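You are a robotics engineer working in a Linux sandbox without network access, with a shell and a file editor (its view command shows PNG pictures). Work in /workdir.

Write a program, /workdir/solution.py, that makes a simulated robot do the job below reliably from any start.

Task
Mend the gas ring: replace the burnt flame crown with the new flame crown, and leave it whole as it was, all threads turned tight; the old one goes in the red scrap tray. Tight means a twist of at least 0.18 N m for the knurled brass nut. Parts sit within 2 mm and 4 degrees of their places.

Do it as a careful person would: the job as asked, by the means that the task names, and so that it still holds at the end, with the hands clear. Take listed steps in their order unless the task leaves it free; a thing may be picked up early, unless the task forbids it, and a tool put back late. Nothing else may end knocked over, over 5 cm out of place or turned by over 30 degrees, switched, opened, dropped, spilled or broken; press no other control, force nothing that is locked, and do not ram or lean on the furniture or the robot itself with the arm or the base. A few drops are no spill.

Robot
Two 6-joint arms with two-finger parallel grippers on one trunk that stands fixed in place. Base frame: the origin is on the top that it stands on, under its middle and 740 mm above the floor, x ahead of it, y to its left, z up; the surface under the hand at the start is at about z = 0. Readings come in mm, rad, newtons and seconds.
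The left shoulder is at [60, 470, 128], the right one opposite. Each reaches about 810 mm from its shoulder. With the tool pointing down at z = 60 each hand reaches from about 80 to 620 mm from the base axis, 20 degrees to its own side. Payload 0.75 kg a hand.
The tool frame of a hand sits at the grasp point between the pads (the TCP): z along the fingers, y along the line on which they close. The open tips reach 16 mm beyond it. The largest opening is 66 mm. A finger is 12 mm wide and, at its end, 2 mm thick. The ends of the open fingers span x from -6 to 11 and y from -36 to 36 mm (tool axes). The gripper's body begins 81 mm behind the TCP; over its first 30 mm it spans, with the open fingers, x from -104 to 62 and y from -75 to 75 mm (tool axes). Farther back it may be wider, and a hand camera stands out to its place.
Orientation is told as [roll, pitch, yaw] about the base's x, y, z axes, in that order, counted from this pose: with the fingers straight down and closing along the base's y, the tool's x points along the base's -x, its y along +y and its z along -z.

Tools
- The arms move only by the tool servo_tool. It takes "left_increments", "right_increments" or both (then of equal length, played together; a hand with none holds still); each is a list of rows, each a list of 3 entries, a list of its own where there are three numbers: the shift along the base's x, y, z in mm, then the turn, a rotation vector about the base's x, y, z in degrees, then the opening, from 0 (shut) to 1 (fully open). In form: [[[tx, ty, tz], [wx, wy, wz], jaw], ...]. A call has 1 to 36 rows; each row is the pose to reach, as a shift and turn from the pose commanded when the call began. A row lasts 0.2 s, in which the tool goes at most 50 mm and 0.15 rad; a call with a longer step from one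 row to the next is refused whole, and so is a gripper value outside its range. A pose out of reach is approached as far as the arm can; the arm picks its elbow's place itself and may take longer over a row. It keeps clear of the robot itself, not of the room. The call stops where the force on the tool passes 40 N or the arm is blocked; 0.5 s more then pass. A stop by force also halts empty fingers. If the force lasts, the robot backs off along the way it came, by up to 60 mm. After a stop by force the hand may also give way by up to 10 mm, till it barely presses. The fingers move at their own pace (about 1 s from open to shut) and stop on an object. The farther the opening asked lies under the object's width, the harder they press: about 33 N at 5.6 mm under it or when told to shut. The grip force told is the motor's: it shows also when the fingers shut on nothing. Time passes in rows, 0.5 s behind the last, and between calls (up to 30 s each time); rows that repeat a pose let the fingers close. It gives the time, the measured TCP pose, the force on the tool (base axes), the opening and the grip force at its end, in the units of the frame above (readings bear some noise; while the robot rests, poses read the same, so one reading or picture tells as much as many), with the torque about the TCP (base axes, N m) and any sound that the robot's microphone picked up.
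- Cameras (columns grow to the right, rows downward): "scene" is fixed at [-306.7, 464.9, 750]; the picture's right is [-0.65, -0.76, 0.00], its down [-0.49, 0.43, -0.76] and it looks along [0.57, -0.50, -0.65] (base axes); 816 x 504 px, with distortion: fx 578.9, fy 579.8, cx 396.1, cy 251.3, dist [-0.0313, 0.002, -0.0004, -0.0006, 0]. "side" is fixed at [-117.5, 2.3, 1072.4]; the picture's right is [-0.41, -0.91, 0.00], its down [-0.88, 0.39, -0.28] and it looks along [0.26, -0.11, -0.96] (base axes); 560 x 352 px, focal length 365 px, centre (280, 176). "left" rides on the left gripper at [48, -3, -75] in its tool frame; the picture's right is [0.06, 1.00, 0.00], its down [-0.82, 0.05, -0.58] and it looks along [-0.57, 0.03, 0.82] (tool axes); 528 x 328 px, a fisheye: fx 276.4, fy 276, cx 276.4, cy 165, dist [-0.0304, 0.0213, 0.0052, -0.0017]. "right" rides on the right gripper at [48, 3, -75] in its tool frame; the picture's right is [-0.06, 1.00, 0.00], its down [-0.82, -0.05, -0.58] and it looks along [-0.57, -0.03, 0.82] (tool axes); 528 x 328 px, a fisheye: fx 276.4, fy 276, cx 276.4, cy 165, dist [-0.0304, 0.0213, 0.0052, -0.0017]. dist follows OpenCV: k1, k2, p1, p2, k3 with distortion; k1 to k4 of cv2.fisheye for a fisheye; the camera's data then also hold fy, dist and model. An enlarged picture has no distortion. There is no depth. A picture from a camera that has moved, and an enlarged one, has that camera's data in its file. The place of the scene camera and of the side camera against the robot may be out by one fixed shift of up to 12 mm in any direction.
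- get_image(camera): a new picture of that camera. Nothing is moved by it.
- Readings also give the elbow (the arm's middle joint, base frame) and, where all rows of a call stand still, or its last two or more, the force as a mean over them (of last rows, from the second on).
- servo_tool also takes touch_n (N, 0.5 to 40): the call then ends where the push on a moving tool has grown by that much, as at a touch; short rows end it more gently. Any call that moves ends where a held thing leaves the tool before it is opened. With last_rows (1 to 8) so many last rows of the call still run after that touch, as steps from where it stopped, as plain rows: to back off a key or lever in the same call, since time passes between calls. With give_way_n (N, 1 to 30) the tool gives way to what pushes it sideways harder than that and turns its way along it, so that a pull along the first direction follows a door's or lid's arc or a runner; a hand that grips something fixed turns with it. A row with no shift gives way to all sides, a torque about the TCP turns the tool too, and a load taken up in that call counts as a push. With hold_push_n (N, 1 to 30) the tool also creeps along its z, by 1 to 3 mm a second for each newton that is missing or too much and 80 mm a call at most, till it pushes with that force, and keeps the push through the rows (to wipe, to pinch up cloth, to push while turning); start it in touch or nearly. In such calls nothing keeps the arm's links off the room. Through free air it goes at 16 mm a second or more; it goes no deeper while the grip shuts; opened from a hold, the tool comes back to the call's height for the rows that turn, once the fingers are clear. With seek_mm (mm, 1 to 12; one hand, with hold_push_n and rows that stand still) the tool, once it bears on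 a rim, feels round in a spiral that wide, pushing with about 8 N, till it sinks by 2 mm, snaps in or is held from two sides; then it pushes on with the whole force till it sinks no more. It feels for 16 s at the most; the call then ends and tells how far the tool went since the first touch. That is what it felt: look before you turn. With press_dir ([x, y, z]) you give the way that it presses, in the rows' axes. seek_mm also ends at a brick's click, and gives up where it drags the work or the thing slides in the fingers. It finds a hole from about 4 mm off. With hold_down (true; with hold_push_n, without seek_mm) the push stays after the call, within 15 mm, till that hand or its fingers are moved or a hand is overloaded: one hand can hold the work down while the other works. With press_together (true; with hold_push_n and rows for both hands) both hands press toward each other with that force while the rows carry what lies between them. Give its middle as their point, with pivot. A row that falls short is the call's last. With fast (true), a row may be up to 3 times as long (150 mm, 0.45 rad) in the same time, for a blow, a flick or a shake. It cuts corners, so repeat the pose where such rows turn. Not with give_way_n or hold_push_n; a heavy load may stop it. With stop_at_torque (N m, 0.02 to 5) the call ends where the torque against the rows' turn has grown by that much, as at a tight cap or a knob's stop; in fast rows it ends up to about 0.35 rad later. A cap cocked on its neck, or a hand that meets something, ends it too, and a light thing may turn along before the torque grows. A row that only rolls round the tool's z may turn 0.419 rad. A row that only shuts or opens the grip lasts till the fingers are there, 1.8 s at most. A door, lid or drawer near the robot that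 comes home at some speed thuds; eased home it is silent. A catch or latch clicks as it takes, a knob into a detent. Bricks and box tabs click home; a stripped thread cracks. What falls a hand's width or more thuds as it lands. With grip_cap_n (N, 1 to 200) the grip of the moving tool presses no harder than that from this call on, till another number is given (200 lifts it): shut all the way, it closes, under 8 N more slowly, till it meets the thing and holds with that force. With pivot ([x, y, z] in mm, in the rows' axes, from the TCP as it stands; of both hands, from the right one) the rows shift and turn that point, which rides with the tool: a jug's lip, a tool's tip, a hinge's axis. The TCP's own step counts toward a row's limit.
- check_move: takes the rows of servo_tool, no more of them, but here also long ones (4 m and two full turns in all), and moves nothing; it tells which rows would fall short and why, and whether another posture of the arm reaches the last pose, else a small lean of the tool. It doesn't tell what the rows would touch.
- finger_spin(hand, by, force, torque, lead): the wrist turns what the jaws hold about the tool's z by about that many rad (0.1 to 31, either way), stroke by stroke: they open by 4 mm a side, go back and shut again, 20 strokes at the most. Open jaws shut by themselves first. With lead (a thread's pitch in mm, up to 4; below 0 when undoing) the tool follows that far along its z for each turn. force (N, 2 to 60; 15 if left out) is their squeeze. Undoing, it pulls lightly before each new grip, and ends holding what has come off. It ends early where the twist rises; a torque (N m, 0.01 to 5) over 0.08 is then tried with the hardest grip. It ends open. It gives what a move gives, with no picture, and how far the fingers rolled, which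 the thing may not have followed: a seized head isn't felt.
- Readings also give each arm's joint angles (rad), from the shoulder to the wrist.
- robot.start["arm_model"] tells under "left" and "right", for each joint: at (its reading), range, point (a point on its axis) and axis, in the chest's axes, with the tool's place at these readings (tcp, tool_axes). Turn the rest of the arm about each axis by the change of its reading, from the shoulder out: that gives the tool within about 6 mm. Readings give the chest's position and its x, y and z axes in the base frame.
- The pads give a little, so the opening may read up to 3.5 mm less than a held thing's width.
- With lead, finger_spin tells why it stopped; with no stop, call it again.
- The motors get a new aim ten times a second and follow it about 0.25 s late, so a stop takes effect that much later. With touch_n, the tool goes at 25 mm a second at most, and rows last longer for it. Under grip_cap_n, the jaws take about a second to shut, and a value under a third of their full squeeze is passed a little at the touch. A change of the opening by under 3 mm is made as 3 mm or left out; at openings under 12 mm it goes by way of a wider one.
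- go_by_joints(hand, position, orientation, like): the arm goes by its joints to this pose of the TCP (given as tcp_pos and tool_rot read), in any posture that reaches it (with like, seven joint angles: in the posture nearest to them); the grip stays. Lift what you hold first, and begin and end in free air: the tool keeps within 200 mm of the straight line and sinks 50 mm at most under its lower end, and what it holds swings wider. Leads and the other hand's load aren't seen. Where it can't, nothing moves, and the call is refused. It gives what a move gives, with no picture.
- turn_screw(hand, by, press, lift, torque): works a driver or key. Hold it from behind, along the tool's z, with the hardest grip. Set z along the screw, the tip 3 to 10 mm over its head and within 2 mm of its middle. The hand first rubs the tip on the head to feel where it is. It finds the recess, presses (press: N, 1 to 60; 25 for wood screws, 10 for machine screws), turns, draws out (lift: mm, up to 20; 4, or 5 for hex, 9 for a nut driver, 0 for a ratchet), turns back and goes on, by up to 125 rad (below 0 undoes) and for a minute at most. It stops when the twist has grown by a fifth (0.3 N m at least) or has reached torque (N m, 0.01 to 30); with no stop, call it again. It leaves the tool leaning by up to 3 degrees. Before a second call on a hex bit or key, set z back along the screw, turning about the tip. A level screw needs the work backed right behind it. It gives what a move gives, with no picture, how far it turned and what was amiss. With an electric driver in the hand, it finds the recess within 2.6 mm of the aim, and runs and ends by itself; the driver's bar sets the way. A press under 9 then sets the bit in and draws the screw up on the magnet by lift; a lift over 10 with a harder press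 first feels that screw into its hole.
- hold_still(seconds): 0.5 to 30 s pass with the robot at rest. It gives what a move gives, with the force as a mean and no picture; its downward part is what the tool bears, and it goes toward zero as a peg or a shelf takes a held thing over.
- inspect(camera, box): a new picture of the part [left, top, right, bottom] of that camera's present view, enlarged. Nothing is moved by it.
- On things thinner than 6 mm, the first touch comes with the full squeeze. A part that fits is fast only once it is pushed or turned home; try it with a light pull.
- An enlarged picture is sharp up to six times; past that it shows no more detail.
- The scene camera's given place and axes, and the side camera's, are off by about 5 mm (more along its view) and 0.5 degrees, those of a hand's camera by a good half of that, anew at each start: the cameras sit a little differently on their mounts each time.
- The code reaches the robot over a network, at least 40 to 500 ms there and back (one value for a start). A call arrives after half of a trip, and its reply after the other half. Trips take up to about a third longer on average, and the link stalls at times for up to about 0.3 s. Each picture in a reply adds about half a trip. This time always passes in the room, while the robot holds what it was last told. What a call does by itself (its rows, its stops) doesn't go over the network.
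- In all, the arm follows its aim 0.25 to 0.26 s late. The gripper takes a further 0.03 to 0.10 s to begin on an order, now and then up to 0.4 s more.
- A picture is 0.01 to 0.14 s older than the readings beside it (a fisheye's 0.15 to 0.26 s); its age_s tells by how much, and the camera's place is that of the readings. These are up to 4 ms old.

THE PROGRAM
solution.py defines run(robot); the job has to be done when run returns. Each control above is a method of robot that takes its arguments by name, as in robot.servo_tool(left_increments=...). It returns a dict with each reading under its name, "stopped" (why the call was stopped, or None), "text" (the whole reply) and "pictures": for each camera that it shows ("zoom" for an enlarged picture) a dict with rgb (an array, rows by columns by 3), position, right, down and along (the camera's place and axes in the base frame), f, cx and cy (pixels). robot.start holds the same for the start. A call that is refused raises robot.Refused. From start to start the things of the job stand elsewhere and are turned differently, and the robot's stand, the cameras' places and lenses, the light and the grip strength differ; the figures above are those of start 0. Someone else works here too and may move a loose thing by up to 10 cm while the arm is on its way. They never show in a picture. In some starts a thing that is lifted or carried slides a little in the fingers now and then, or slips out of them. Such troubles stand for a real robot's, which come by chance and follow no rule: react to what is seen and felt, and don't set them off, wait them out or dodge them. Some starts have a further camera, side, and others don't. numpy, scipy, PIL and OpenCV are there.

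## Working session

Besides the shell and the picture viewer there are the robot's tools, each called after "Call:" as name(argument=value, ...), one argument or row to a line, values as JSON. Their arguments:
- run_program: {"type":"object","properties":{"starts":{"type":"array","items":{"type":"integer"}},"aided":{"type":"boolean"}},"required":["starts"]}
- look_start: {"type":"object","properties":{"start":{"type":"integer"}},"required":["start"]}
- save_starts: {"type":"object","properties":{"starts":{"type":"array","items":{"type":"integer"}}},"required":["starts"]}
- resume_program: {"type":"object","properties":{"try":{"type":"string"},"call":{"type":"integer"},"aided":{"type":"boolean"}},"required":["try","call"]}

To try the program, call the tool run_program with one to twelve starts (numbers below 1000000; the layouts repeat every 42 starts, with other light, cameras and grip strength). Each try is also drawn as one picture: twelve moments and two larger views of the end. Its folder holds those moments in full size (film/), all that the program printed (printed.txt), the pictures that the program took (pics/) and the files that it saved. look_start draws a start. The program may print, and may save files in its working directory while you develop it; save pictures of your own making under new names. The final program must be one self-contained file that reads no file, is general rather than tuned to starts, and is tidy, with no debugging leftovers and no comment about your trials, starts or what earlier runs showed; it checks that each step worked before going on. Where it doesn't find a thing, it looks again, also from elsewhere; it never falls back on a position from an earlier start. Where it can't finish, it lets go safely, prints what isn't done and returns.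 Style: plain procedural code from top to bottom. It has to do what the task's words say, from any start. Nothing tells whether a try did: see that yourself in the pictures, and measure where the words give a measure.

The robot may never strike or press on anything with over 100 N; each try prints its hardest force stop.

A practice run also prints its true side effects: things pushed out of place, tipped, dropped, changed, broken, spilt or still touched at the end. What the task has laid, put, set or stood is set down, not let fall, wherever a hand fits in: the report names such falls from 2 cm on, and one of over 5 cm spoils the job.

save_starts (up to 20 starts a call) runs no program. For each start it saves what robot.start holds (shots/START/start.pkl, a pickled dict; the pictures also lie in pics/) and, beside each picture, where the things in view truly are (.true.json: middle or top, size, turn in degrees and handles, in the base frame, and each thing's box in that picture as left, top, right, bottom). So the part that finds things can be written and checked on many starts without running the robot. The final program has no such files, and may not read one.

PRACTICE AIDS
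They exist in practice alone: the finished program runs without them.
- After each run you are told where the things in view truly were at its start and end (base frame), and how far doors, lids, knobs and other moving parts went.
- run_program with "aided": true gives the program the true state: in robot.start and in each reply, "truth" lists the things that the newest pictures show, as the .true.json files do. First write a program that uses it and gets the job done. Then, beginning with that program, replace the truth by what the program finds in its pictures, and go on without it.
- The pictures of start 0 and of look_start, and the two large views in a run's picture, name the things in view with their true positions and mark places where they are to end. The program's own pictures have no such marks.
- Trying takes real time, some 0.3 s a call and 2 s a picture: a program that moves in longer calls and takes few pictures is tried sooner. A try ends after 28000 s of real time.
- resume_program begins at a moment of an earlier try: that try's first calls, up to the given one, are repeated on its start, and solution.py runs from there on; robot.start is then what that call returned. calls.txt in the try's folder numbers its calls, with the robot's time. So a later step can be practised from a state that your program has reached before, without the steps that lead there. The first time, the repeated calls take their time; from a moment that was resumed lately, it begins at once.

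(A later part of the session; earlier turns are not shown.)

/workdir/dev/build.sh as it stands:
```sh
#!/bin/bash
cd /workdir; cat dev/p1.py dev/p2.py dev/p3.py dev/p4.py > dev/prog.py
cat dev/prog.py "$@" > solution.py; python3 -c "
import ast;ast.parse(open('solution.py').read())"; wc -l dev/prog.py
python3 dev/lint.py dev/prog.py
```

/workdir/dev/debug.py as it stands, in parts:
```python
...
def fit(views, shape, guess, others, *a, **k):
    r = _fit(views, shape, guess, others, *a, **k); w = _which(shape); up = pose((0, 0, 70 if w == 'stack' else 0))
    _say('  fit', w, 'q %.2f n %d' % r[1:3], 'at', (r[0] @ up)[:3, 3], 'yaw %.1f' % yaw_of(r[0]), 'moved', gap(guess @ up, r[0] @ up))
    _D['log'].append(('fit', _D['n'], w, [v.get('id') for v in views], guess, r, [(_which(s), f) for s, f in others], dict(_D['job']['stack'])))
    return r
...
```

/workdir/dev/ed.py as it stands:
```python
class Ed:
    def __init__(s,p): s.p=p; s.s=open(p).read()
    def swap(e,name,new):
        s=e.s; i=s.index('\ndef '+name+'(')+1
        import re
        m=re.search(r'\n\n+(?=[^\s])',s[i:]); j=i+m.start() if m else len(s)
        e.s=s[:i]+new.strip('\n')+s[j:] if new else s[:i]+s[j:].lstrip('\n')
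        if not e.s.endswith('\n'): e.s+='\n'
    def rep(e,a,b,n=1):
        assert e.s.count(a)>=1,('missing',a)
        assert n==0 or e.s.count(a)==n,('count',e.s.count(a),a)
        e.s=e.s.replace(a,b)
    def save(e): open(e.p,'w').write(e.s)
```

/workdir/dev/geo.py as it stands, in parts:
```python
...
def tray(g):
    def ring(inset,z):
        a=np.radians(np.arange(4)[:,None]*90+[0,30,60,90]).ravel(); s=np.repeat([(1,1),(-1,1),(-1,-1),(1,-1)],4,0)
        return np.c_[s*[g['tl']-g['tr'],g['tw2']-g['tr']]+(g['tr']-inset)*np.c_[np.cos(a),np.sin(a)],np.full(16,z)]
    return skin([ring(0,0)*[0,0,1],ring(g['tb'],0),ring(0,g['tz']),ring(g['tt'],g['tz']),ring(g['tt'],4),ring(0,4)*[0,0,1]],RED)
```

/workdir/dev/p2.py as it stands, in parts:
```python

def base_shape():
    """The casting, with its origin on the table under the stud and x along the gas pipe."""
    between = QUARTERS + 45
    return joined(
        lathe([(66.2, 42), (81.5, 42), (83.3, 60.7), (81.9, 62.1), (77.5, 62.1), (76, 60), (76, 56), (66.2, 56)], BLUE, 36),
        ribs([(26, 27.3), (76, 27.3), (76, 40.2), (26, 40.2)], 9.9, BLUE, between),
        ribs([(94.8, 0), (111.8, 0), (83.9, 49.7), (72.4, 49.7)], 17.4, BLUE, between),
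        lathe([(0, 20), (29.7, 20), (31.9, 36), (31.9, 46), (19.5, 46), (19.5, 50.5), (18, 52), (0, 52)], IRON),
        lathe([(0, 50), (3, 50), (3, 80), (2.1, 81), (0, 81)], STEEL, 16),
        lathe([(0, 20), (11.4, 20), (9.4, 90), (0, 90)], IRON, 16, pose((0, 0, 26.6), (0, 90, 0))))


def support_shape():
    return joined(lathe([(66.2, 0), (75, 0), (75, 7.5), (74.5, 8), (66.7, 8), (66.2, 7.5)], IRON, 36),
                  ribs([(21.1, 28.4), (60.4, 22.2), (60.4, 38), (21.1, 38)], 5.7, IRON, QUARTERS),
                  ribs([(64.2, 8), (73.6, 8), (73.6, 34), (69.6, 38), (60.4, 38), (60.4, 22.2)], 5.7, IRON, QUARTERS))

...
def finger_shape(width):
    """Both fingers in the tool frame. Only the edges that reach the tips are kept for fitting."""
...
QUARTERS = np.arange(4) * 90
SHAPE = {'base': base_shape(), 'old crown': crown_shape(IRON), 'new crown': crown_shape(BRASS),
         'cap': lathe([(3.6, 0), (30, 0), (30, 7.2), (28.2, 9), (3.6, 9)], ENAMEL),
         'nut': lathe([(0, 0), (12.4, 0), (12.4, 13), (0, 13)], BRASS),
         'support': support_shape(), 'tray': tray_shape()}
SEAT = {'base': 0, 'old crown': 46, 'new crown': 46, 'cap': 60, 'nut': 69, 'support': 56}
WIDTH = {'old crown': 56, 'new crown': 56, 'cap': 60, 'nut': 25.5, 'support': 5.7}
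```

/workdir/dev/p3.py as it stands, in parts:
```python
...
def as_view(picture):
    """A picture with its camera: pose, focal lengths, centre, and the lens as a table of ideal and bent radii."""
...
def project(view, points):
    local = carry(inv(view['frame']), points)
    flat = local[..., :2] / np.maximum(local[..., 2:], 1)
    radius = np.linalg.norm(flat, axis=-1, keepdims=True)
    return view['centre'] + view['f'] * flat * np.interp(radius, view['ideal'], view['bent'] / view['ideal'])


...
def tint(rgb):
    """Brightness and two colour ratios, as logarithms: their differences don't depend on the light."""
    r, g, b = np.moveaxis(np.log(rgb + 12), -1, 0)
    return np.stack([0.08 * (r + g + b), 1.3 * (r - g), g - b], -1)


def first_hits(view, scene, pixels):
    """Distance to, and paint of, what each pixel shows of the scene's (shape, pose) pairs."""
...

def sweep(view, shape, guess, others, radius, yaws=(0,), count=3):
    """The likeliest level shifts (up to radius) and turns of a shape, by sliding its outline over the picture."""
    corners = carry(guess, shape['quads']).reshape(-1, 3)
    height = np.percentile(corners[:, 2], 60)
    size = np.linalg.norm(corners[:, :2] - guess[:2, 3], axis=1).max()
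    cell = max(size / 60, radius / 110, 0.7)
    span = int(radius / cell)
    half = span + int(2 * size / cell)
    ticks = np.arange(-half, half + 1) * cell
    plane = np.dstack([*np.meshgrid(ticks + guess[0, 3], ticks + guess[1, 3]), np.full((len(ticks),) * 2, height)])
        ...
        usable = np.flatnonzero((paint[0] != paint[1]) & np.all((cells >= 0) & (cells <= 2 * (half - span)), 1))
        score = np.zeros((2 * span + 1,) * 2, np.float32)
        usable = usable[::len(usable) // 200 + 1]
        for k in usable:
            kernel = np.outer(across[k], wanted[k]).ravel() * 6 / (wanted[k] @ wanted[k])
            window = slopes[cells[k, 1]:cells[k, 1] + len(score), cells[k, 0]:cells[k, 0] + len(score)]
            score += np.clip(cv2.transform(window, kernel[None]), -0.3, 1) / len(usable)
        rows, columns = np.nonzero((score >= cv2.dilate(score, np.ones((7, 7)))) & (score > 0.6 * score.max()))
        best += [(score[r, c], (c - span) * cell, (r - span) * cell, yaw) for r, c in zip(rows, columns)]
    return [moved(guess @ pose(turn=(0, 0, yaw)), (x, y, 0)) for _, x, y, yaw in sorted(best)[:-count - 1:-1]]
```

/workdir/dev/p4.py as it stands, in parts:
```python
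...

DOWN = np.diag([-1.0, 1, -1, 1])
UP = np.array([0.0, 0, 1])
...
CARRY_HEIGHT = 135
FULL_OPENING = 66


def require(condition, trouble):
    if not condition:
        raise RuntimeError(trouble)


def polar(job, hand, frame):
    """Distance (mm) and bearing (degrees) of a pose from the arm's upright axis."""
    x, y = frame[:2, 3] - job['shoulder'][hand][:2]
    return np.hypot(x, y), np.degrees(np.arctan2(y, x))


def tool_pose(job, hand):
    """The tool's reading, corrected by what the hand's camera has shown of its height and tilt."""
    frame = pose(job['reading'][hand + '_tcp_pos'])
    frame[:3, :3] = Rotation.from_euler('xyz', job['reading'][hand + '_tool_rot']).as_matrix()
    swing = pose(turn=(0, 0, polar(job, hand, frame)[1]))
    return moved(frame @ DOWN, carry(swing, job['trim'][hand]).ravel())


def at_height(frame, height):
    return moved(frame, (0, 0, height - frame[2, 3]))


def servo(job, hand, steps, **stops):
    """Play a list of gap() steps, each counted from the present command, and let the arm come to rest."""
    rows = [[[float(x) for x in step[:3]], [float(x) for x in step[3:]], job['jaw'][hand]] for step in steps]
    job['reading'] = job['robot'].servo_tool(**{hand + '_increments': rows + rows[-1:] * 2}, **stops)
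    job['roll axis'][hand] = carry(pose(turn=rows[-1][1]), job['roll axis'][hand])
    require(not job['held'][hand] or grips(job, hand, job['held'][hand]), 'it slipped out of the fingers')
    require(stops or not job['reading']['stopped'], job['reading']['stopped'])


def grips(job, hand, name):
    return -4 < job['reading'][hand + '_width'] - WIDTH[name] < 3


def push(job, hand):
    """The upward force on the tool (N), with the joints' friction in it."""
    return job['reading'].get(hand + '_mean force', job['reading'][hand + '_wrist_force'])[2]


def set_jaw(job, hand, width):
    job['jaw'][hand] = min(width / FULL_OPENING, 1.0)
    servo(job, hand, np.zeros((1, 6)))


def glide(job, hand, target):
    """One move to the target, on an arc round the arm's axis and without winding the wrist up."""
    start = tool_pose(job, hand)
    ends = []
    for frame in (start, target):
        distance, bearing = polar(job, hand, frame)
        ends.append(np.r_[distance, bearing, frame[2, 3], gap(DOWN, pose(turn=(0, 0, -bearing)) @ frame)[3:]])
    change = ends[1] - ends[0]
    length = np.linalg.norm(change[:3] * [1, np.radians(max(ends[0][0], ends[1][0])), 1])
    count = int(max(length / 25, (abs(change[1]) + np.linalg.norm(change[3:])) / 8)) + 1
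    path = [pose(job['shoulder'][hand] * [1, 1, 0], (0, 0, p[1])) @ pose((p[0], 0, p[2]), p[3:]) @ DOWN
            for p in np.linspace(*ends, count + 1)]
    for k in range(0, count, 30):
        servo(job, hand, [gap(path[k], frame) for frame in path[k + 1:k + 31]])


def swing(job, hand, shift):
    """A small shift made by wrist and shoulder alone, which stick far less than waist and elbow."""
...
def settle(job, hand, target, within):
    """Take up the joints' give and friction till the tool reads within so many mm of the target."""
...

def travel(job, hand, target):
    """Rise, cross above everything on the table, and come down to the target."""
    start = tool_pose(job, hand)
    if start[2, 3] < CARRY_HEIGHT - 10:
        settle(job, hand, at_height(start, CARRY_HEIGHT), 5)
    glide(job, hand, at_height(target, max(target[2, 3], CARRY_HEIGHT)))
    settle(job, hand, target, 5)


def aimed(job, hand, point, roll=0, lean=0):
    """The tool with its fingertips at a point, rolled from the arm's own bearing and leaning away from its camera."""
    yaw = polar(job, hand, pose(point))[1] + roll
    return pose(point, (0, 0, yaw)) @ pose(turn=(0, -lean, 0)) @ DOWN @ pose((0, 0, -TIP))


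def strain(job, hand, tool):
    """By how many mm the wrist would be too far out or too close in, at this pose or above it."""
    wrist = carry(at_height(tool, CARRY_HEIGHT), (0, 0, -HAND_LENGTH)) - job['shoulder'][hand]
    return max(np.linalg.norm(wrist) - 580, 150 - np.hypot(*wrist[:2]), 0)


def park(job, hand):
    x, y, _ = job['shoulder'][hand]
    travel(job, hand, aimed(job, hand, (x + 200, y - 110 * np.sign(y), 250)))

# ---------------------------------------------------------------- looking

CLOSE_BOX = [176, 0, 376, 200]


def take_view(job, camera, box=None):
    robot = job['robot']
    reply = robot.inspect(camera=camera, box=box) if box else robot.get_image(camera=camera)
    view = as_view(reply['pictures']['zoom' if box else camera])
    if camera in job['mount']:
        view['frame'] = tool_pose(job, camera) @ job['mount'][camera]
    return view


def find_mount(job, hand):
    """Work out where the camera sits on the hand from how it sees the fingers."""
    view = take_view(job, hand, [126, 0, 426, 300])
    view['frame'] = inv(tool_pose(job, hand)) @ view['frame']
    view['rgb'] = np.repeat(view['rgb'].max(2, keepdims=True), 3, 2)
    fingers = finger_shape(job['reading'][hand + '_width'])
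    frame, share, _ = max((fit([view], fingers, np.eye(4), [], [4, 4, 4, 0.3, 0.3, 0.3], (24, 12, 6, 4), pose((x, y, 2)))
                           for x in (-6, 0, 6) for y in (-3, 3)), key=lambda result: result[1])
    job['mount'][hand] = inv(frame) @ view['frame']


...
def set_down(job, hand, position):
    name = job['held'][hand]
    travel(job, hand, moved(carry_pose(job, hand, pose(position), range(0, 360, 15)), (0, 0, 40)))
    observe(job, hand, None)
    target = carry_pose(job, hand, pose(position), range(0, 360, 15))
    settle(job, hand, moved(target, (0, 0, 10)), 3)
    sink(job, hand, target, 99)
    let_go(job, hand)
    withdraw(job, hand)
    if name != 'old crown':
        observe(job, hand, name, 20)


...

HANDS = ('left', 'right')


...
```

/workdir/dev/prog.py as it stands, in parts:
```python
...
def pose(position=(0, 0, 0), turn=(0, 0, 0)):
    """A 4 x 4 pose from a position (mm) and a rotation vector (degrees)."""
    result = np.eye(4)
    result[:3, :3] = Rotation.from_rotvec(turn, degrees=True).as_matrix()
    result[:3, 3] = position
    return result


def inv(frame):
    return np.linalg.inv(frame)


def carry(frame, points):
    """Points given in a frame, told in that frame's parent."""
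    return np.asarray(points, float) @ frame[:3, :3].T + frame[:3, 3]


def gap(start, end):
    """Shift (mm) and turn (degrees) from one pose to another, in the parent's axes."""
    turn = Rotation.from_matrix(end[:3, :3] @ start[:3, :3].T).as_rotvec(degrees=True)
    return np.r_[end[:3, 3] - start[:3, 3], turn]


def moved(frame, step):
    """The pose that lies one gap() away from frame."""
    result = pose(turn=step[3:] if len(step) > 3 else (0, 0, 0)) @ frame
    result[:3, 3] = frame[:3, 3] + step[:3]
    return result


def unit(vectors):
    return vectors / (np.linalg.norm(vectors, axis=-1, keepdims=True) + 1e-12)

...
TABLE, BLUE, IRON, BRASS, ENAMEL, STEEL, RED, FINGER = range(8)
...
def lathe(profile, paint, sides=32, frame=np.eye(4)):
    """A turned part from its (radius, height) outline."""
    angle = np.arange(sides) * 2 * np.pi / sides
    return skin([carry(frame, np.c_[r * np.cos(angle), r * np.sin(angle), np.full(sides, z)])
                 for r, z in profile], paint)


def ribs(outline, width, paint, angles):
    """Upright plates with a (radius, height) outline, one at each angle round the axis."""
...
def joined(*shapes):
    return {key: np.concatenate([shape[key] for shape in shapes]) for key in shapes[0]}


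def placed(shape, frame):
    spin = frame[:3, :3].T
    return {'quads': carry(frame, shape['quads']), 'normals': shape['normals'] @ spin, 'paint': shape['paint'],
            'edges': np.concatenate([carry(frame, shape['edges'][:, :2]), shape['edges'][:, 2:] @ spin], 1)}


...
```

View /tmp/m.png

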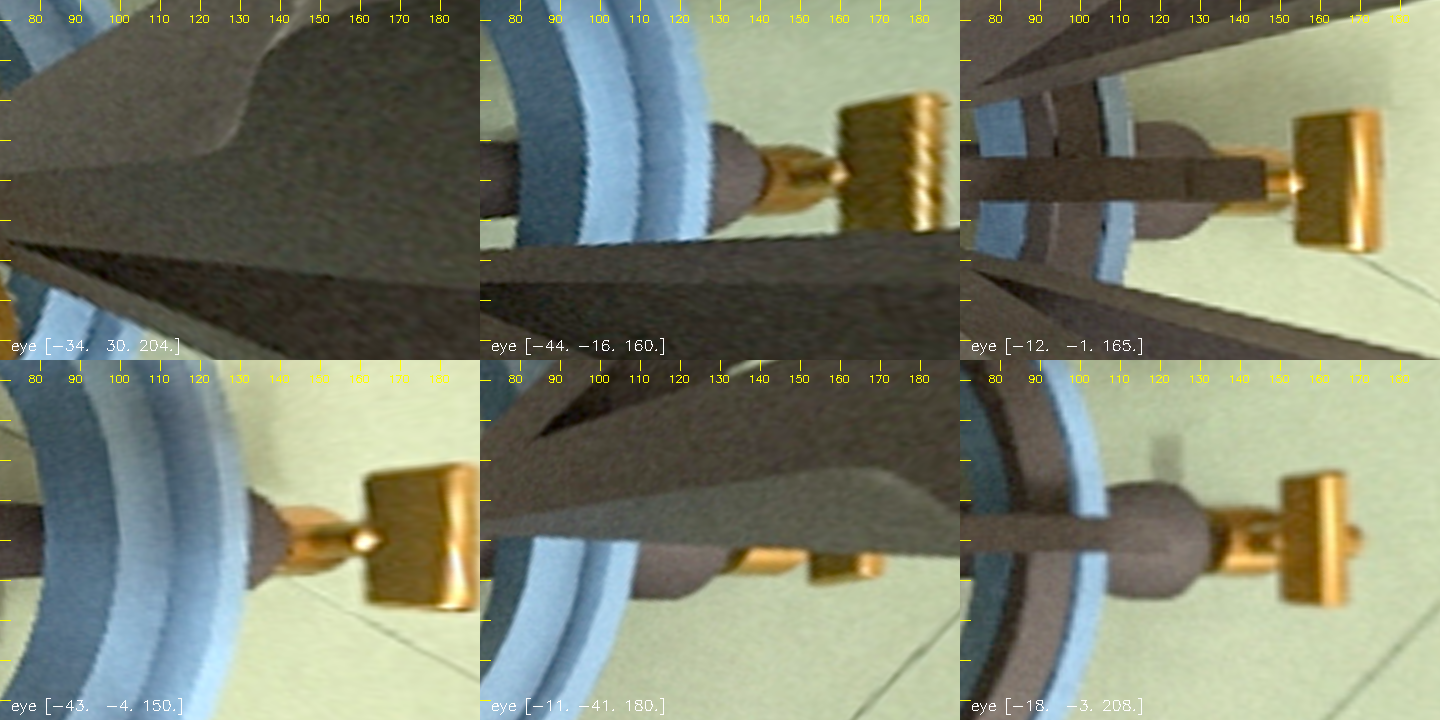

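```bash
cd /workdir; mkdir -p dev/old; cp dev/p?.py dev/debug.py dev/old/; cat > /tmp/e.py <<'EOF'
import sys; sys.path.insert(0,'dev')
from ed import Ed
e=Ed('dev/p2.py')
e.s='\n'+e.s
e.swap('base_shape','''
def base_shape():
    """The casting, with its origin on the table under the stud and x along the gas pipe."""
    between, pipe = QUARTERS + 45, pose((0, 0, 26.6), (0, 90, 0))
    rim = [(66.2, 42), (81.5, 42), (83.3, 60.7), (81.9, 62.1), (77.5, 62.1), (76, 60), (76, 56), (66.2, 56)]
    return joined(
        lathe(rim, BLUE, 36),
        ribs([(26, 27.3), (76, 27.3), (76, 40.2), (26, 40.2)], 9.9, BLUE, between),
        ribs([(94.8, 0), (111.8, 0), (83.9, 49.7), (72.4, 49.7)], 17.4, BLUE, between),
        lathe([(0, 20), (29.7, 20), (31.9, 36), (31.9, 46), (20.5, 46), (20.5, 51), (19, 54), (0, 54)], IRON),
        lathe([(0, 50), (3, 50), (3, 69), (0, 69)], IRON, 16),
        lathe([(0, 69), (3, 69), (3, 80), (2.1, 81), (0, 81)], STEEL, 16),
        lathe([(0, 20), (11.4, 20), (9.4, 90), (14.3, 112), (14.3, 122), (0, 122)], IRON, 16, pipe),
        lathe([(0, 122), (8, 122), (8, 148), (4, 148), (4, 166), (0, 166)], BRASS, 12, pipe),
        ribs([(136, 42), (140, 42), (140, 53), (136, 53)], 29, BRASS, [0]))
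''')
e.s=e.s[1:]
e.s=e.s.rstrip('\n')+'''
RADIUS = {'base': 112, 'tray': 78, 'old crown': 28, 'new crown': 28, 'cap': 30, 'nut': 13, 'support': 75}
REPEAT = {'base': 360, 'tray': 180, 'old crown': 15, 'new crown': 15, 'cap': 5, 'nut': 5, 'support': 90}
THREAD = 6
'''
e.rep("SEAT = {'base': 0, ","SEAT = {")
e.save()
e=Ed('dev/p3.py')
e.rep('''def sweep(view, shape, guess, others, radius, yaws=(0,), count=3):
    """The likeliest level shifts (up to radius) and turns of a shape, by sliding its outline over the picture."""''',
'''def sweep(view, shape, guess, others, radius, yaws):
    """Slide a shape's outline over the picture, up to radius and at these turns: (score, pose) where it suits."""''')
e.rep('''        best += [(score[r, c], (c - span) * cell, (r - span) * cell, yaw) for r, c in zip(rows, columns)]
    return [moved(guess @ pose(turn=(0, 0, yaw)), (x, y, 0)) for _, x, y, yaw in sorted(best)[:-count - 1:-1]]''',
'''        best += [(value, moved(frame, ((c - span) * cell, (r - span) * cell, 0)))
                 for value, r, c in sorted(zip(score[rows, columns], rows, columns))[-3:]]
    return best


def likeliest(scored, count, apart=0):
    """The best few of the (score, pose) pairs that lie so many mm apart."""
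    frames = []
    for _, frame in sorted(scored, key=lambda pair: -pair[0]):
        if all(np.linalg.norm(gap(frame, other)[:3]) >= apart for other in frames):
            frames.append(frame)
    return frames[:count]
''')
e.save()

s=open('dev/p4.py').read()
i=s.index('# ---------------------------------------------------------------- looking')
open('dev/p4.py','w').write(s[:i].rstrip('\n')+'\n')
e=Ed('dev/p4.py')
e.rep("DOWN = np.diag","HANDS = ('left', 'right')\nDOWN = np.diag")
e.rep("FULL_OPENING = 66\n","FULL_OPENING = 66\nLANE = 335\n")
e.rep('''def at_height(''','''def where(job, name):
    """The pose of a hand or a thing in the robot's frame. A thing's pose is kept relative to what it is on."""
    if name in HANDS:
        return tool_pose(job, name)
    return np.eye(4) if name == 'table' else where(job, job['on'][name]) @ job['pose'][name]


def note(job, name, body, frame):
    job['on'][name], job['pose'][name] = body, inv(where(job, body)) @ frame


def load(job, body):
    """What is on a thing or in a hand."""
    return [name for name in job['on'] if job['on'][name] == body]


def known(job, name):
    return name not in SHAPE or name in job['on'] and known(job, job['on'][name])


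def at_height(''')
e.rep('''    require(not job['held'][hand] or grips(job, hand, job['held'][hand]), 'it slipped out of the fingers')
''','''    for name in load(job, hand):
        require_found(job, name, grips(job, hand, name), 'slipped out of the fingers')
''')
e.rep('''def polar(''','''def require_found(job, name, condition, trouble='is not where it was'):
    """As require(), and the thing's place is forgotten so that it is searched for."""
    if not condition:
        del job['on'][name]
    require(condition, f'the {name} {trouble}')


def polar(''')
e.swap('glide','''
def glide(job, hand, target):
    """One straight move to the target, without winding the wrist up."""
    start = tool_pose(job, hand)
    bearings = [polar(job, hand, frame)[1] for frame in (start, target)]
    ends = [gap(DOWN, moved(frame, (0, 0, 0, 0, 0, -bearing))) for frame, bearing in zip((start, target), bearings)]
    shift, turn = np.linalg.norm((ends[1] - ends[0]).reshape(2, 3), axis=1)
    shares = [0]
    while shares[-1] < 1:
        distance = polar(job, hand, pose((ends[0] + shares[-1] * (ends[1] - ends[0]))[:3]))[0]
        shares.append(shares[-1] + 1 / max(shift / 25, (turn + np.degrees(shift / distance)) / 7.5, 1))
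    path = [ends[0] + share / shares[-1] * (ends[1] - ends[0]) for share in shares]
    path = [pose(p[:3], (0, 0, polar(job, hand, pose(p[:3]))[1])) @ pose(turn=p[3:]) @ DOWN for p in path]
    for k in range(0, len(path) - 1, 30):
        servo(job, hand, [gap(path[k], frame) for frame in path[k + 1:k + 31]])
''')
e.swap('travel','''
def travel(job, hand, target):
    """Rise, cross above the things on the table and in front of those at its back, and come down to the target."""
    start = tool_pose(job, hand)
    if start[2, 3] < CARRY_HEIGHT - 10:
        settle(job, hand, at_height(start, CARRY_HEIGHT), 5)
    start, above = (at_height(frame, max(frame[2, 3], CARRY_HEIGHT)) for frame in (start, target))
    for frame in (start, above):
        if frame[0, 3] > LANE and abs(above[1, 3] - start[1, 3]) > 100:
            glide(job, hand, moved(frame, (LANE - frame[0, 3], 0, 0)))
    glide(job, hand, above)
    settle(job, hand, target, 5)
''')
e.swap('park','''
def park(job, hand):
    x, y, _ = job['shoulder'][hand]
    travel(job, hand, aimed(job, hand, (x + 200, y - 110 * np.sign(y), 250)))


def use(job, hand):
    """Get the other arm out of this one's way."""
    if job['busy'] not in (None, hand):
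        park(job, job['busy'])
    job['busy'] = hand
''')
e.save()
EOF
python3 /tmp/e.py
cat > dev/p5.py <<'EOF'

# ---------------------------------------------------------------- looking

CLOSE_BOX = [176, 0, 376, 200]
WORK_AREA = np.mgrid[60:331:10, -400:401:10, 0:1].reshape(3, -1).T


def take_view(job, camera, box=None):
    robot = job['robot']
    reply = robot.inspect(camera=camera, box=box) if box else robot.get_image(camera=camera)
    view = as_view(reply['pictures']['zoom' if box else camera])
    if camera in job['mount']:
        view['frame'] = tool_pose(job, camera) @ job['mount'][camera]
    return view


def best_fit(results):
    return max(results, key=lambda result: result[1])


def find_mount(job, hand):
    """Work out where the camera sits on the hand from how it sees the fingers."""
    view = take_view(job, hand, [126, 0, 426, 300])
    view['frame'] = inv(tool_pose(job, hand)) @ view['frame']
    view['rgb'] = np.repeat(view['rgb'].max(2, keepdims=True), 3, 2)
    fingers, slack = finger_shape(job['reading'][hand + '_width']), [4, 4, 4, 0.3, 0.3, 0.3]
    frame, share, _ = best_fit(fit([view], fingers, np.eye(4), [], slack, (24, 12, 6, 4), pose((x, y, 2)))
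                               for x in (-6, 0, 6) for y in (-3, 3))
    require(share > 0.6, f'the {hand} camera does not see its fingers')
    job['mount'][hand] = inv(frame) @ view['frame']


def whole_shape(job, name):
    """A thing with what is on it."""
    return joined(SHAPE[name], *[placed(SHAPE[part], job['pose'][part]) for part in load(job, name)])


def surroundings(job, name=None):
    """The fingers and all known things, but for this one and its load, as (shape, pose) pairs."""
    things = [other for other in job['on'] if known(job, other) and name not in (other, job['on'][other])]
    return ([(finger_shape(job['reading'][hand + '_width']), tool_pose(job, hand)) for hand in HANDS]
            + [(SHAPE[other], where(job, other)) for other in things])


def trim_arm(job, hand, frame):
    """A thing that stands flat on the table shows the arm's error. Returns its corrected pose."""
    before = tool_pose(job, hand)
    tilt = np.degrees(np.cross(frame[:3, 2], UP))
    rise = -(moved(before, np.r_[0, 0, 0, tilt]) @ inv(before) @ frame)[2, 3]
    job['trim'][hand] += carry(pose(turn=(0, 0, -polar(job, hand, before)[1])), [(0, 0, rise), tilt])
    return tool_pose(job, hand) @ inv(before) @ frame


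def yaw_of(frame):
    return np.degrees(np.arctan2(frame[1, 0], frame[0, 0]))


def tilt_of(frame):
    return np.degrees(np.arccos(np.clip(frame[2, 2], -1, 1)))


def over_seat(job, name):
    return job['pose'][name][2, 3] - SEAT[name]


def seated(job, name):
    """Whether a part lies in its place on the base; for the nut, anywhere along its thread."""
    return (job['on'].get(name) == 'base' and np.hypot(*job['pose'][name][:2, 3]) < 2
            and tilt_of(job['pose'][name]) < 4 and -2 < over_seat(job, name) < 2 + THREAD * (name == 'nut'))


def see_held(job, hand, views, name):
    """Measure how a part lies in the fingers, where it may have slid."""
    others, guess, tool = surroundings(job, name), where(job, name), tool_pose(job, hand)
    results = [fit(views, SHAPE[name], guess, others, [2, 2, 2, 2, 2, 2])]
    if results[0][1] < 0.5:
        slides = [pose((x, 0, z), (0, turn, 0)) for x in (-5, 0, 5) for z in (0, 4) for turn in (-10, 0, 10)]
        results += [fit(views, SHAPE[name], tool @ slide @ job['pose'][name], others, [3, 3, 3, 4, 4, 4])
                    for slide in slides]
    frame, share, _ = best_fit(results)
    if share > 0.3:
        note(job, name, hand, frame)


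def see_part(job, views, name):
    """Measure how a part lies on the base or in the tray."""
    body, others = job['on'][name], surroundings(job, name)
    frame, share, _ = fit(views, SHAPE[name], where(job, name), others, [2, 2, 2, 2, 2, 2])
    require_found(job, name, share > 0.3)
    note(job, name, body, frame)
    if seated(job, name):
        x, y, z = job['pose'][name][:3, 3]
        place, slack = ((0, 0, z), [0.1, 0.1, 3]) if name == 'nut' else ((x, y, SEAT[name]), [1, 1, 0.01])
        guess = where(job, body) @ pose(place, (0, 0, yaw_of(job['pose'][name])))
        note(job, name, body, fit(views, SHAPE[name], guess, others, slack + [0.01, 0.01, 2], (12, 6, 4))[0])


def observe(job, hand, name=None, radius=0):
    """Look with a hand's camera at what the hand holds, and at a thing that is within radius of its last place."""
    views = [take_view(job, hand), take_view(job, hand, CLOSE_BOX)]
    for held in load(job, hand):
        see_held(job, hand, views, held)
    if name:
        body = name if job['on'][name] == 'table' else job['on'][name]
        shape, guess, others = whole_shape(job, body), where(job, body), surroundings(job, body)
        starts = [guess] + (likeliest(sweep(views[0], shape, guess, others, radius, (-5, 0, 5)), 2) if radius else [])
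        frame, share, _ = best_fit(fit(views, shape, start, others, [10, 10, 10, 3, 3, 5], (20, 10, 6, 4))
                                   for start in starts)
        require_found(job, body, share > 0.45)
        note(job, body, 'table', trim_arm(job, hand, frame))
        if name != body:
            see_part(job, views, name)
    return views


def clutter(job, view, points):
    """Whether the picture has anything but the table's colour at each point of the table; NaN if it can't tell."""
    pixels = project(view, np.r_[WORK_AREA, points])
    colours = tint(cv2.remap(view['rgb'], pixels[None].astype(np.float32), None, cv2.INTER_LINEAR))[0, :, 1:]
    hidden = first_hits(view, surroundings(job), pixels)[1] != TABLE
    colours[hidden | np.any((pixels < 0) | (pixels > np.array(view['rgb'].shape[1::-1]) - 1), 1)] = np.nan
    table, colours = np.split(colours, [len(WORK_AREA)])
    return np.heaviside(np.linalg.norm(colours - np.nanmedian(table, 0), axis=1) - 0.17, 0)


def spot(job, camera, name):
    """Look for a thing on all the table that a camera sees, and check the likeliest places enlarged."""
    view, shape, others = take_view(job, camera), whole_shape(job, name), surroundings(job, name)
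    yaw = yaw_of(where(job, 'base')) if name == 'support' else 0
    yaws = yaw + np.arange(0, REPEAT[name], 5) - REPEAT[name] // 2
    scored = [pair for x in (160, 440) for y in (-420, -140, 140, 420)
              for pair in sweep(view, shape, pose((x, y, 0)), [], 150, yaws[:18 if name == 'base' else None:3])]
    size = np.array(view['rgb'].shape[1::-1])
    for guess in likeliest(scored, 3, 30):
        pixels = project(view, carry(guess, RADIUS[name] * np.r_[np.eye(3), -np.eye(3)]))
        side = int(np.clip(1.6 * np.ptp(pixels, axis=0).max(), 60, size.min()))
        corner = np.clip(pixels.mean(0) - side / 2, 0, size - side).astype(int)
        zoom = take_view(job, camera, np.r_[corner, corner + side].tolist())
        starts = [guess] + likeliest(sweep(zoom, shape, guess, others, 20, yaws), 4)
        frame, share, count = best_fit(fit([zoom], shape, start, others, [10, 10, 8, 3, 3, 5]) for start in starts)
        angle = np.radians(np.arange(0, 360, 6))
        around = carry(frame, 1.4 * RADIUS[name] * np.c_[np.cos(angle), np.sin(angle), 0 * angle])
        if share > 0.55 and count > 40 and np.mean(clutter(job, view, around) == 0) > 0.3:
            note(job, name, 'table', pose(frame[:3, 3] * [1, 1, 0], (0, 0, yaw_of(frame))))
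            return


def spot_on(job, name, body):
    """Look from close by for a part that may lie, perhaps askew, on the base or in the tray."""
    hand, lean = choose_arm(job, body)
    use(job, hand)
    travel(job, hand, at_height(aimed(job, hand, where(job, body)[:3, 3], 0, lean), CARRY_HEIGHT + 30))
    views, others = observe(job, hand, body, 60), surroundings(job, name)
    heights = (4,) if body == 'tray' else (SEAT[name], SEAT[name] + 6, 45, 0)
    starts = [start for height in heights for start in likeliest(sweep(
        views[0], SHAPE[name], where(job, body) @ pose(height * UP), others if height > 45 or body == 'tray' else [],
        RADIUS[body], np.arange(0, REPEAT[name], 5) - REPEAT[name] // 2), 2, 5)]
    frame, share, _ = best_fit(fit(views, SHAPE[name], start, others, [5, 5, 5, 8, 8, 5], (20, 12, 7, 4, 4))
                               for start in starts)
    if share > 0.45:
        note(job, name, body, frame)


def search(job, name):
    """Find a thing whose place isn't known: with the fixed cameras, then with the hands' from several places."""
    for body in ('base', 'tray')[:1 + (name == 'old crown')]:
        if name in job['pose'] and name in SEAT and not known(job, name):
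            spot_on(job, name, body)
    for camera in ('side', 'scene'):
        if camera in job['robot'].start['pictures'] and not known(job, name):
            use(job, None)
            spot(job, camera, name)
    for x, y, roll in [(x, y, roll) for roll in (0, 120, -120) for x, y in ((260, 360), (200, 150), (420, 400))]:
        for hand, side in zip(HANDS, (1, -1)):
            if not known(job, name):
                use(job, hand)
                travel(job, hand, aimed(job, hand, (x, side * y, 250), side * roll))
                spot(job, hand, name)
    require(known(job, name), f'the {name} is nowhere to be seen')
EOF
cat > dev/p6.py <<'EOF'

# ---------------------------------------------------------------- picking and placing

ENTRY = {'support': 6, 'new crown': 8, 'cap': 21, 'nut': 6}


def roll_of(job, hand, tool):
    return (yaw_of(tool @ DOWN) - polar(job, hand, tool)[1] + 180) % 360 - 180


def easiest(job, hand, tools):
    return min(tools, key=lambda tool: abs(roll_of(job, hand, tool)) + 10 * strain(job, hand, tool))


def choose_arm(job, *names):
    """The hand, and the least lean, with which all these things are in reach."""
    frames = [where(job, name) for name in names if name != 'table']
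    hand = min(HANDS, key=lambda side: max(polar(job, side, frame)[0] for frame in frames))
    far = max(frames, key=lambda frame: polar(job, hand, frame)[0])[:3, 3]
    return hand, min(range(0, 41, 10), key=lambda lean: lean + 5 * strain(job, hand, aimed(job, hand, far, 0, lean)))


def grip_pose(job, hand, name, lean=0):
    """Where the tool has to be to take a thing."""
    frame = where(job, name)
    if name == 'support':
        return easiest(job, hand, [frame @ pose(turn=(0, 0, angle)) @ pose((33, 0, 36)) @ DOWN for angle in QUARTERS])
    tips = frame[:3, 3] + UP * (2.5 + lean / 15)
    if name == 'nut':
        return aimed(job, hand, tips)
    return easiest(job, hand, [aimed(job, hand, tips, roll, lean) @ pose((-2, 0, 0)) for roll in range(-120, 121, 30)])


def reach_round(job, hand, name, lean):
    """Bring the open fingers round a thing, looking again on the way down."""
    job['jaw'][hand] = 1.0
    travel(job, hand, at_height(grip_pose(job, hand, name, lean), CARRY_HEIGHT))
    observe(job, hand, name, 110)
    travel(job, hand, at_height(grip_pose(job, hand, name, lean), CARRY_HEIGHT))
    settle(job, hand, moved(grip_pose(job, hand, name, lean), 26 * UP), 2)
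    observe(job, hand, name)
    job['jaw'][hand] = min((WIDTH[name] + 14) / FULL_OPENING, 1.0)
    settle(job, hand, moved(grip_pose(job, hand, name, lean), 14 * UP), 1)
    glide(job, hand, moved(grip_pose(job, hand, name, lean), 5 * UP))
    settle(job, hand, grip_pose(job, hand, name, lean), 0.7)
    observe(job, hand, name)
    settle(job, hand, grip_pose(job, hand, name, lean), 0.7)


def take_hold(job, hand, name):
    set_jaw(job, hand, 0)
    require(grips(job, hand, name), f'the fingers did not close on the {name}')


def lift(job, hand, name):
    """Draw a gripped part straight up, in short steps till it is clear."""
    start = tool_pose(job, hand)
    body, frame = job['on'][name], where(job, name)
    note(job, name, hand, frame)
    for _ in range(14):
        error = gap(tool_pose(job, hand), start)
        if error[2] < -20:
            break
        servo(job, hand, [np.r_[5 * UP, 0, 0, 0] + swing(job, hand, error[:3] * [0.7, 0.7, 0])])
        if push(job, hand) < -11:
            sink(job, hand, start, 99)
            note(job, name, body, frame)
            require(False, f'the {name} does not come off')
    settle(job, hand, at_height(start, CARRY_HEIGHT), 4)


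def sink(job, hand, target, free):
    """Lower the tool in short steps till it bears on something, steering while it is `free` mm above the target."""
    start = max(job['reading'][hand + '_wrist_force'][2], 1.5)
    for _ in range(30):
        error = gap(tool_pose(job, hand), target)
        steer = swing(job, hand, error[:3] * [0.8, 0.8, 0]) * (-error[2] > free)
        servo(job, hand, [np.r_[-2.5 * UP, 0, 0, 0] + steer])
        if job['reading'][hand + '_wrist_force'][2] > start + 5:
            break
    return tool_pose(job, hand)[2, 3] - target[2, 3]


def let_go(job, hand, name, body):
    """Leave a part that bears on something, and look at how it lies."""
    note(job, name, body, where(job, name))
    servo(job, hand, [np.r_[4 * UP, 0, 0, 0]])
    set_jaw(job, hand, WIDTH[name] + 14)
    settle(job, hand, moved(tool_pose(job, hand), 35 * UP), 4)
    set_jaw(job, hand, FULL_OPENING)
    observe(job, hand, name, 20)


def carry_pose(job, hand, name, frame):
    """The easiest tool pose that has the held part at a pose; a round part may be turned about its axis."""
    turns = [0] if name == 'support' else range(0, 360, 15)
    return easiest(job, hand, [frame @ pose(turn=turn * UP) @ inv(job['pose'][name]) for turn in turns])


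def free_spot(job, hand, name, taken):
    """A place on the table near the base and in easy reach, away from all known things and the points taken."""
    base = where(job, 'base')
    blocks = [(where(job, other)[:3, 3], RADIUS[other]) for other in load(job, 'table')]
    blocks += [(carry(base, (140, 0, 0)), 35), (np.zeros(3), 70), (job['shoulder'][hand] * [1, 1, 0], 130)]
    blocks += [(point, 0) for point in taken]
    room = np.min([np.linalg.norm(WORK_AREA - centre, axis=1) - radius for centre, radius in blocks], 0)
    reach = np.linalg.norm((WORK_AREA - job['shoulder'][hand])[:, :2], axis=1)
    cramped = np.maximum(max(RADIUS[name], 35) + 30 - room, 0) + np.maximum(reach - 480, 0)
    shifts = WORK_AREA - base[:3, 3]
    return moved(base, shifts[np.argmin(np.linalg.norm(shifts, axis=1) + 20 * cramped)])


def bare_spot(job, hand, name):
    """Carry a part toward a free place and see that nothing has come to lie there."""
    taken = []
    ticks = np.arange(-RADIUS[name] - 20, RADIUS[name] + 21, 3)
    square = np.dstack(np.meshgrid(ticks, ticks, 0)).reshape(-1, 3)
    for _ in range(4):
        frame = free_spot(job, hand, name, taken)
        travel(job, hand, at_height(carry_pose(job, hand, name, frame), CARRY_HEIGHT))
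        odd = clutter(job, observe(job, hand)[0], carry(frame, square)) == 1
        odd &= np.linalg.norm(square, axis=1) < ticks[-1]
        odd = cv2.erode(odd.reshape(len(ticks), -1).astype(np.uint8), np.ones((3, 3))).ravel() > 0
        if odd.sum() < 6:
            return frame
        taken += list(carry(frame, square[odd]))
    require(False, 'there is no free place on the table')


def set_down(job, hand, name, goal):
    if goal == 'tray':
        travel(job, hand, at_height(carry_pose(job, hand, name, where(job, goal)), CARRY_HEIGHT))
        observe(job, hand, goal, 110)
        travel(job, hand, carry_pose(job, hand, name, moved(where(job, goal), 45 * UP)))
        observe(job, hand, goal)
        frame = moved(where(job, goal), 4 * UP)
    else:
        frame = bare_spot(job, hand, name)
    target = carry_pose(job, hand, name, frame)
    settle(job, hand, moved(target, 14 * UP), 3)
    require(abs(sink(job, hand, target, 99)) < 12, f'the {name} does not come down flat')
    let_go(job, hand, name, goal)


def seat_pose(job, hand, name, above=0):
    """The tool pose that has the held part so far above where it comes to rest on the base."""
    height = SEAT[name] + THREAD * (name == 'nut') + above
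    return carry_pose(job, hand, name, where(job, 'base') @ pose(height * UP))


def put_on(job, hand, name):
    """Line a part up over its seat by sight and lower it; where it lands on an edge, lift it and line it up anew."""
    for radius in (110, 0):
        travel(job, hand, at_height(seat_pose(job, hand, name), CARRY_HEIGHT))
        observe(job, hand, 'base', radius)
    for _ in range(5):
        for above, within in ((14, 1.5), (5, 0.8)):
            settle(job, hand, seat_pose(job, hand, name, ENTRY[name] + above), within)
            observe(job, hand, 'base')
        settle(job, hand, seat_pose(job, hand, name, ENTRY[name] + 3), 0.4)
        sink(job, hand, seat_pose(job, hand, name), ENTRY[name] - 2)
        observe(job, hand, 'base')
        if abs(gap(tool_pose(job, hand), seat_pose(job, hand, name))[2]) < 2:
            let_go(job, hand, name, 'base')
            return
        servo(job, hand, [np.r_[15 * UP, 0, 0, 0]])
    require(False, f'the {name} does not go into its seat')

# ---------------------------------------------------------------- turning the nut

STROKE = 300


def roll_wrist(job, hand, angle, rise=0, pace=22, **options):
    """Turn the last joint alone; a positive angle is anticlockwise from above."""
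    axis = job['roll axis'][hand]
    servo(job, hand, np.linspace(0, np.r_[0, 0, rise, axis * angle], int(abs(angle) / pace) + 2)[1:], **options)


def find_roll_axis(job, hand, end):
    """The sagging tool isn't where it is commanded: learn the commanded axis from how free rolls wobble."""
    job['roll axis'][hand] = -tool_pose(job, hand)[:3, 2]
    for roll, gain, pace in ((-end, 1, 8), (0, 1, 22), (end, 0.5, 22)):
        before = tool_pose(job, hand)
        roll_wrist(job, hand, roll - roll_of(job, hand, before), pace=pace)
        after = tool_pose(job, hand)
        turn = (after @ inv(before))[:3, :3] - np.eye(3)
        job['roll axis'][hand] = unit(job['roll axis'][hand] - gain * np.linalg.pinv(turn, 0.1) @ turn @ after[:3, 2])


def wind_up(job, hand, roll):
    """Bring the hand over the nut with its wrist rolled to where a stroke begins."""
    for radius in (110, 0):
        travel(job, hand, at_height(grip_pose(job, hand, 'nut'), CARRY_HEIGHT))
        observe(job, hand, 'nut', radius)
    settle(job, hand, at_height(grip_pose(job, hand, 'nut'), 125), 2)
    find_roll_axis(job, hand, roll)
    set_jaw(job, hand, 38)
    settle(job, hand, aimed(job, hand, where(job, 'nut')[:3, 3] + 20 * UP, roll), 2)


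def grip_nut(job, hand):
    """Centre the open fingers on the nut at the wrist's present roll, and shut them."""
    observe(job, hand, 'nut')
    require(seated(job, 'nut'), 'the nut is not on its stud')
    roll = roll_of(job, hand, tool_pose(job, hand))
    settle(job, hand, aimed(job, hand, where(job, 'nut')[:3, 3] + 3.5 * UP, roll), 0.9)
    take_hold(job, hand, 'nut')


def unscrew(job, hand):
    """Undo the nut stroke by stroke till it is seen at the top of its thread; it ends gripped."""
    wind_up(job, hand, -STROKE / 2)
    for _ in range(14):
        grip_nut(job, hand)
        roll_wrist(job, hand, STROKE, 0.8)
        if over_seat(job, 'nut') > THREAD - 0.4:
            break
        set_jaw(job, hand, 38)
        roll_wrist(job, hand, -STROKE)


def screw_on(job, hand):
    wind_up(job, hand, STROKE / 2)
    for _ in range(14):
        grip_nut(job, hand)
        if over_seat(job, 'nut') < 1.3:
            raise KeyError('near')
        roll_wrist(job, hand, -STROKE, -0.8)
        set_jaw(job, hand, 38)
        roll_wrist(job, hand, STROKE)
    raise KeyError('not on')

# ---------------------------------------------------------------- the job

STEPS = [('support', 'table'), ('nut', 'table'), ('cap', 'table'), ('old crown', 'tray'),
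         ('new crown', 'base'), ('cap', 'base'), ('nut', 'base'), ('support', 'base')]


def arrived(job, name, goal):
    if goal == 'base':
        return seated(job, name) and (name != 'support' or abs(yaw_of(job['pose'][name])) < 2.5)
    return job['on'][name] == goal and (goal == 'table' or job['pose'][name][2, 3] < 9)


def bring(job, name, goal):
    """One step of the job, from wherever the part is now."""
    for hand in HANDS:
        if hand not in job['mount']:
            park(job, hand)
            find_mount(job, hand)
    for thing in ('base', 'tray', 'new crown', name):
        search(job, thing)
    if not arrived(job, name, goal):
        if job['on'][name] not in HANDS:
            hand, lean = choose_arm(job, name, goal)
            use(job, hand)
            if name == 'nut' and seated(job, name):
                unscrew(job, hand)
            else:
                reach_round(job, hand, name, lean)
                take_hold(job, hand, name)
            lift(job, hand, name)
        if goal == 'base':
            put_on(job, job['on'][name], name)
        else:
            set_down(job, job['on'][name], name, goal)
        require(arrived(job, name, goal), f'the {name} does not lie right')
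    if (name, goal) == ('nut', 'base'):
        use(job, choose_arm(job, name)[0])
        screw_on(job, job['busy'])


def back_off(job):
    """After a trouble: open the fingers unless they carry something, and rise."""
    for hand in HANDS:
        if not load(job, hand):
            set_jaw(job, hand, job['reading'][hand + '_width'] + 10)
        tool = tool_pose(job, hand)
        glide(job, hand, at_height(tool, max(tool[2, 3], CARRY_HEIGHT)))
        if not load(job, hand):
            set_jaw(job, hand, FULL_OPENING)


def mend(job):
    for name, goal in STEPS:
        for attempt in range(5):
            try:
                if attempt:
                    back_off(job)
                bring(job, name, goal)
                break
            except (RuntimeError, job['robot'].Refused) as trouble:
                print(f'Bringing the {name} to the {goal}: {trouble}.')
        else:
            return
    use(job, None)


def run(robot):
    chest = np.array(robot.start['chest position'])
    stack = ('old crown', 'cap', 'nut', 'support')
    job = {'robot': robot, 'reading': robot.start, 'busy': None, 'jaw': dict.fromkeys(HANDS, 1.0),
           'shoulder': {hand: chest + robot.start['arm_model'][hand]['point'][1] for hand in HANDS},
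           'mount': {}, 'trim': {hand: np.zeros((2, 3)) for hand in HANDS}, 'roll axis': dict.fromkeys(HANDS, UP),
           'on': dict.fromkeys(stack, 'base'), 'pose': {name: pose(SEAT[name] * UP) for name in stack}}
    mend(job)
EOF
sed -i 's#dev/p4.py >#dev/p4.py dev/p5.py dev/p6.py >#' dev/build.sh; dev/build.sh; cat dev/lint.py | head -30
```

```text
974 dev/prog.py
unused: ['run'] long lines: [261]
import sys,dis,builtins,types
src=open(sys.argv[1]).read(); g={}; exec(compile(src,'x','exec'),g); used=set()
def walk(c):
    for i in dis.get_instructions(c):
        if i.opname in('LOAD_GLOBAL','LOAD_NAME'):
            used.add(i.argval)
            if i.argval not in g and not hasattr(builtins,i.argval): print('UNDEFINED',i.argval,'in',c.co_name)
    for k in c.co_consts:
        if isinstance(k,types.CodeType): walk(k)
walk(compile(src,'x','exec')); print('unused:',[k for k in g if k not in used and k[0]!='_'],'long lines:',[i+1 for i,l in enumerate(src.split('\n')) if len(l)>120])
```

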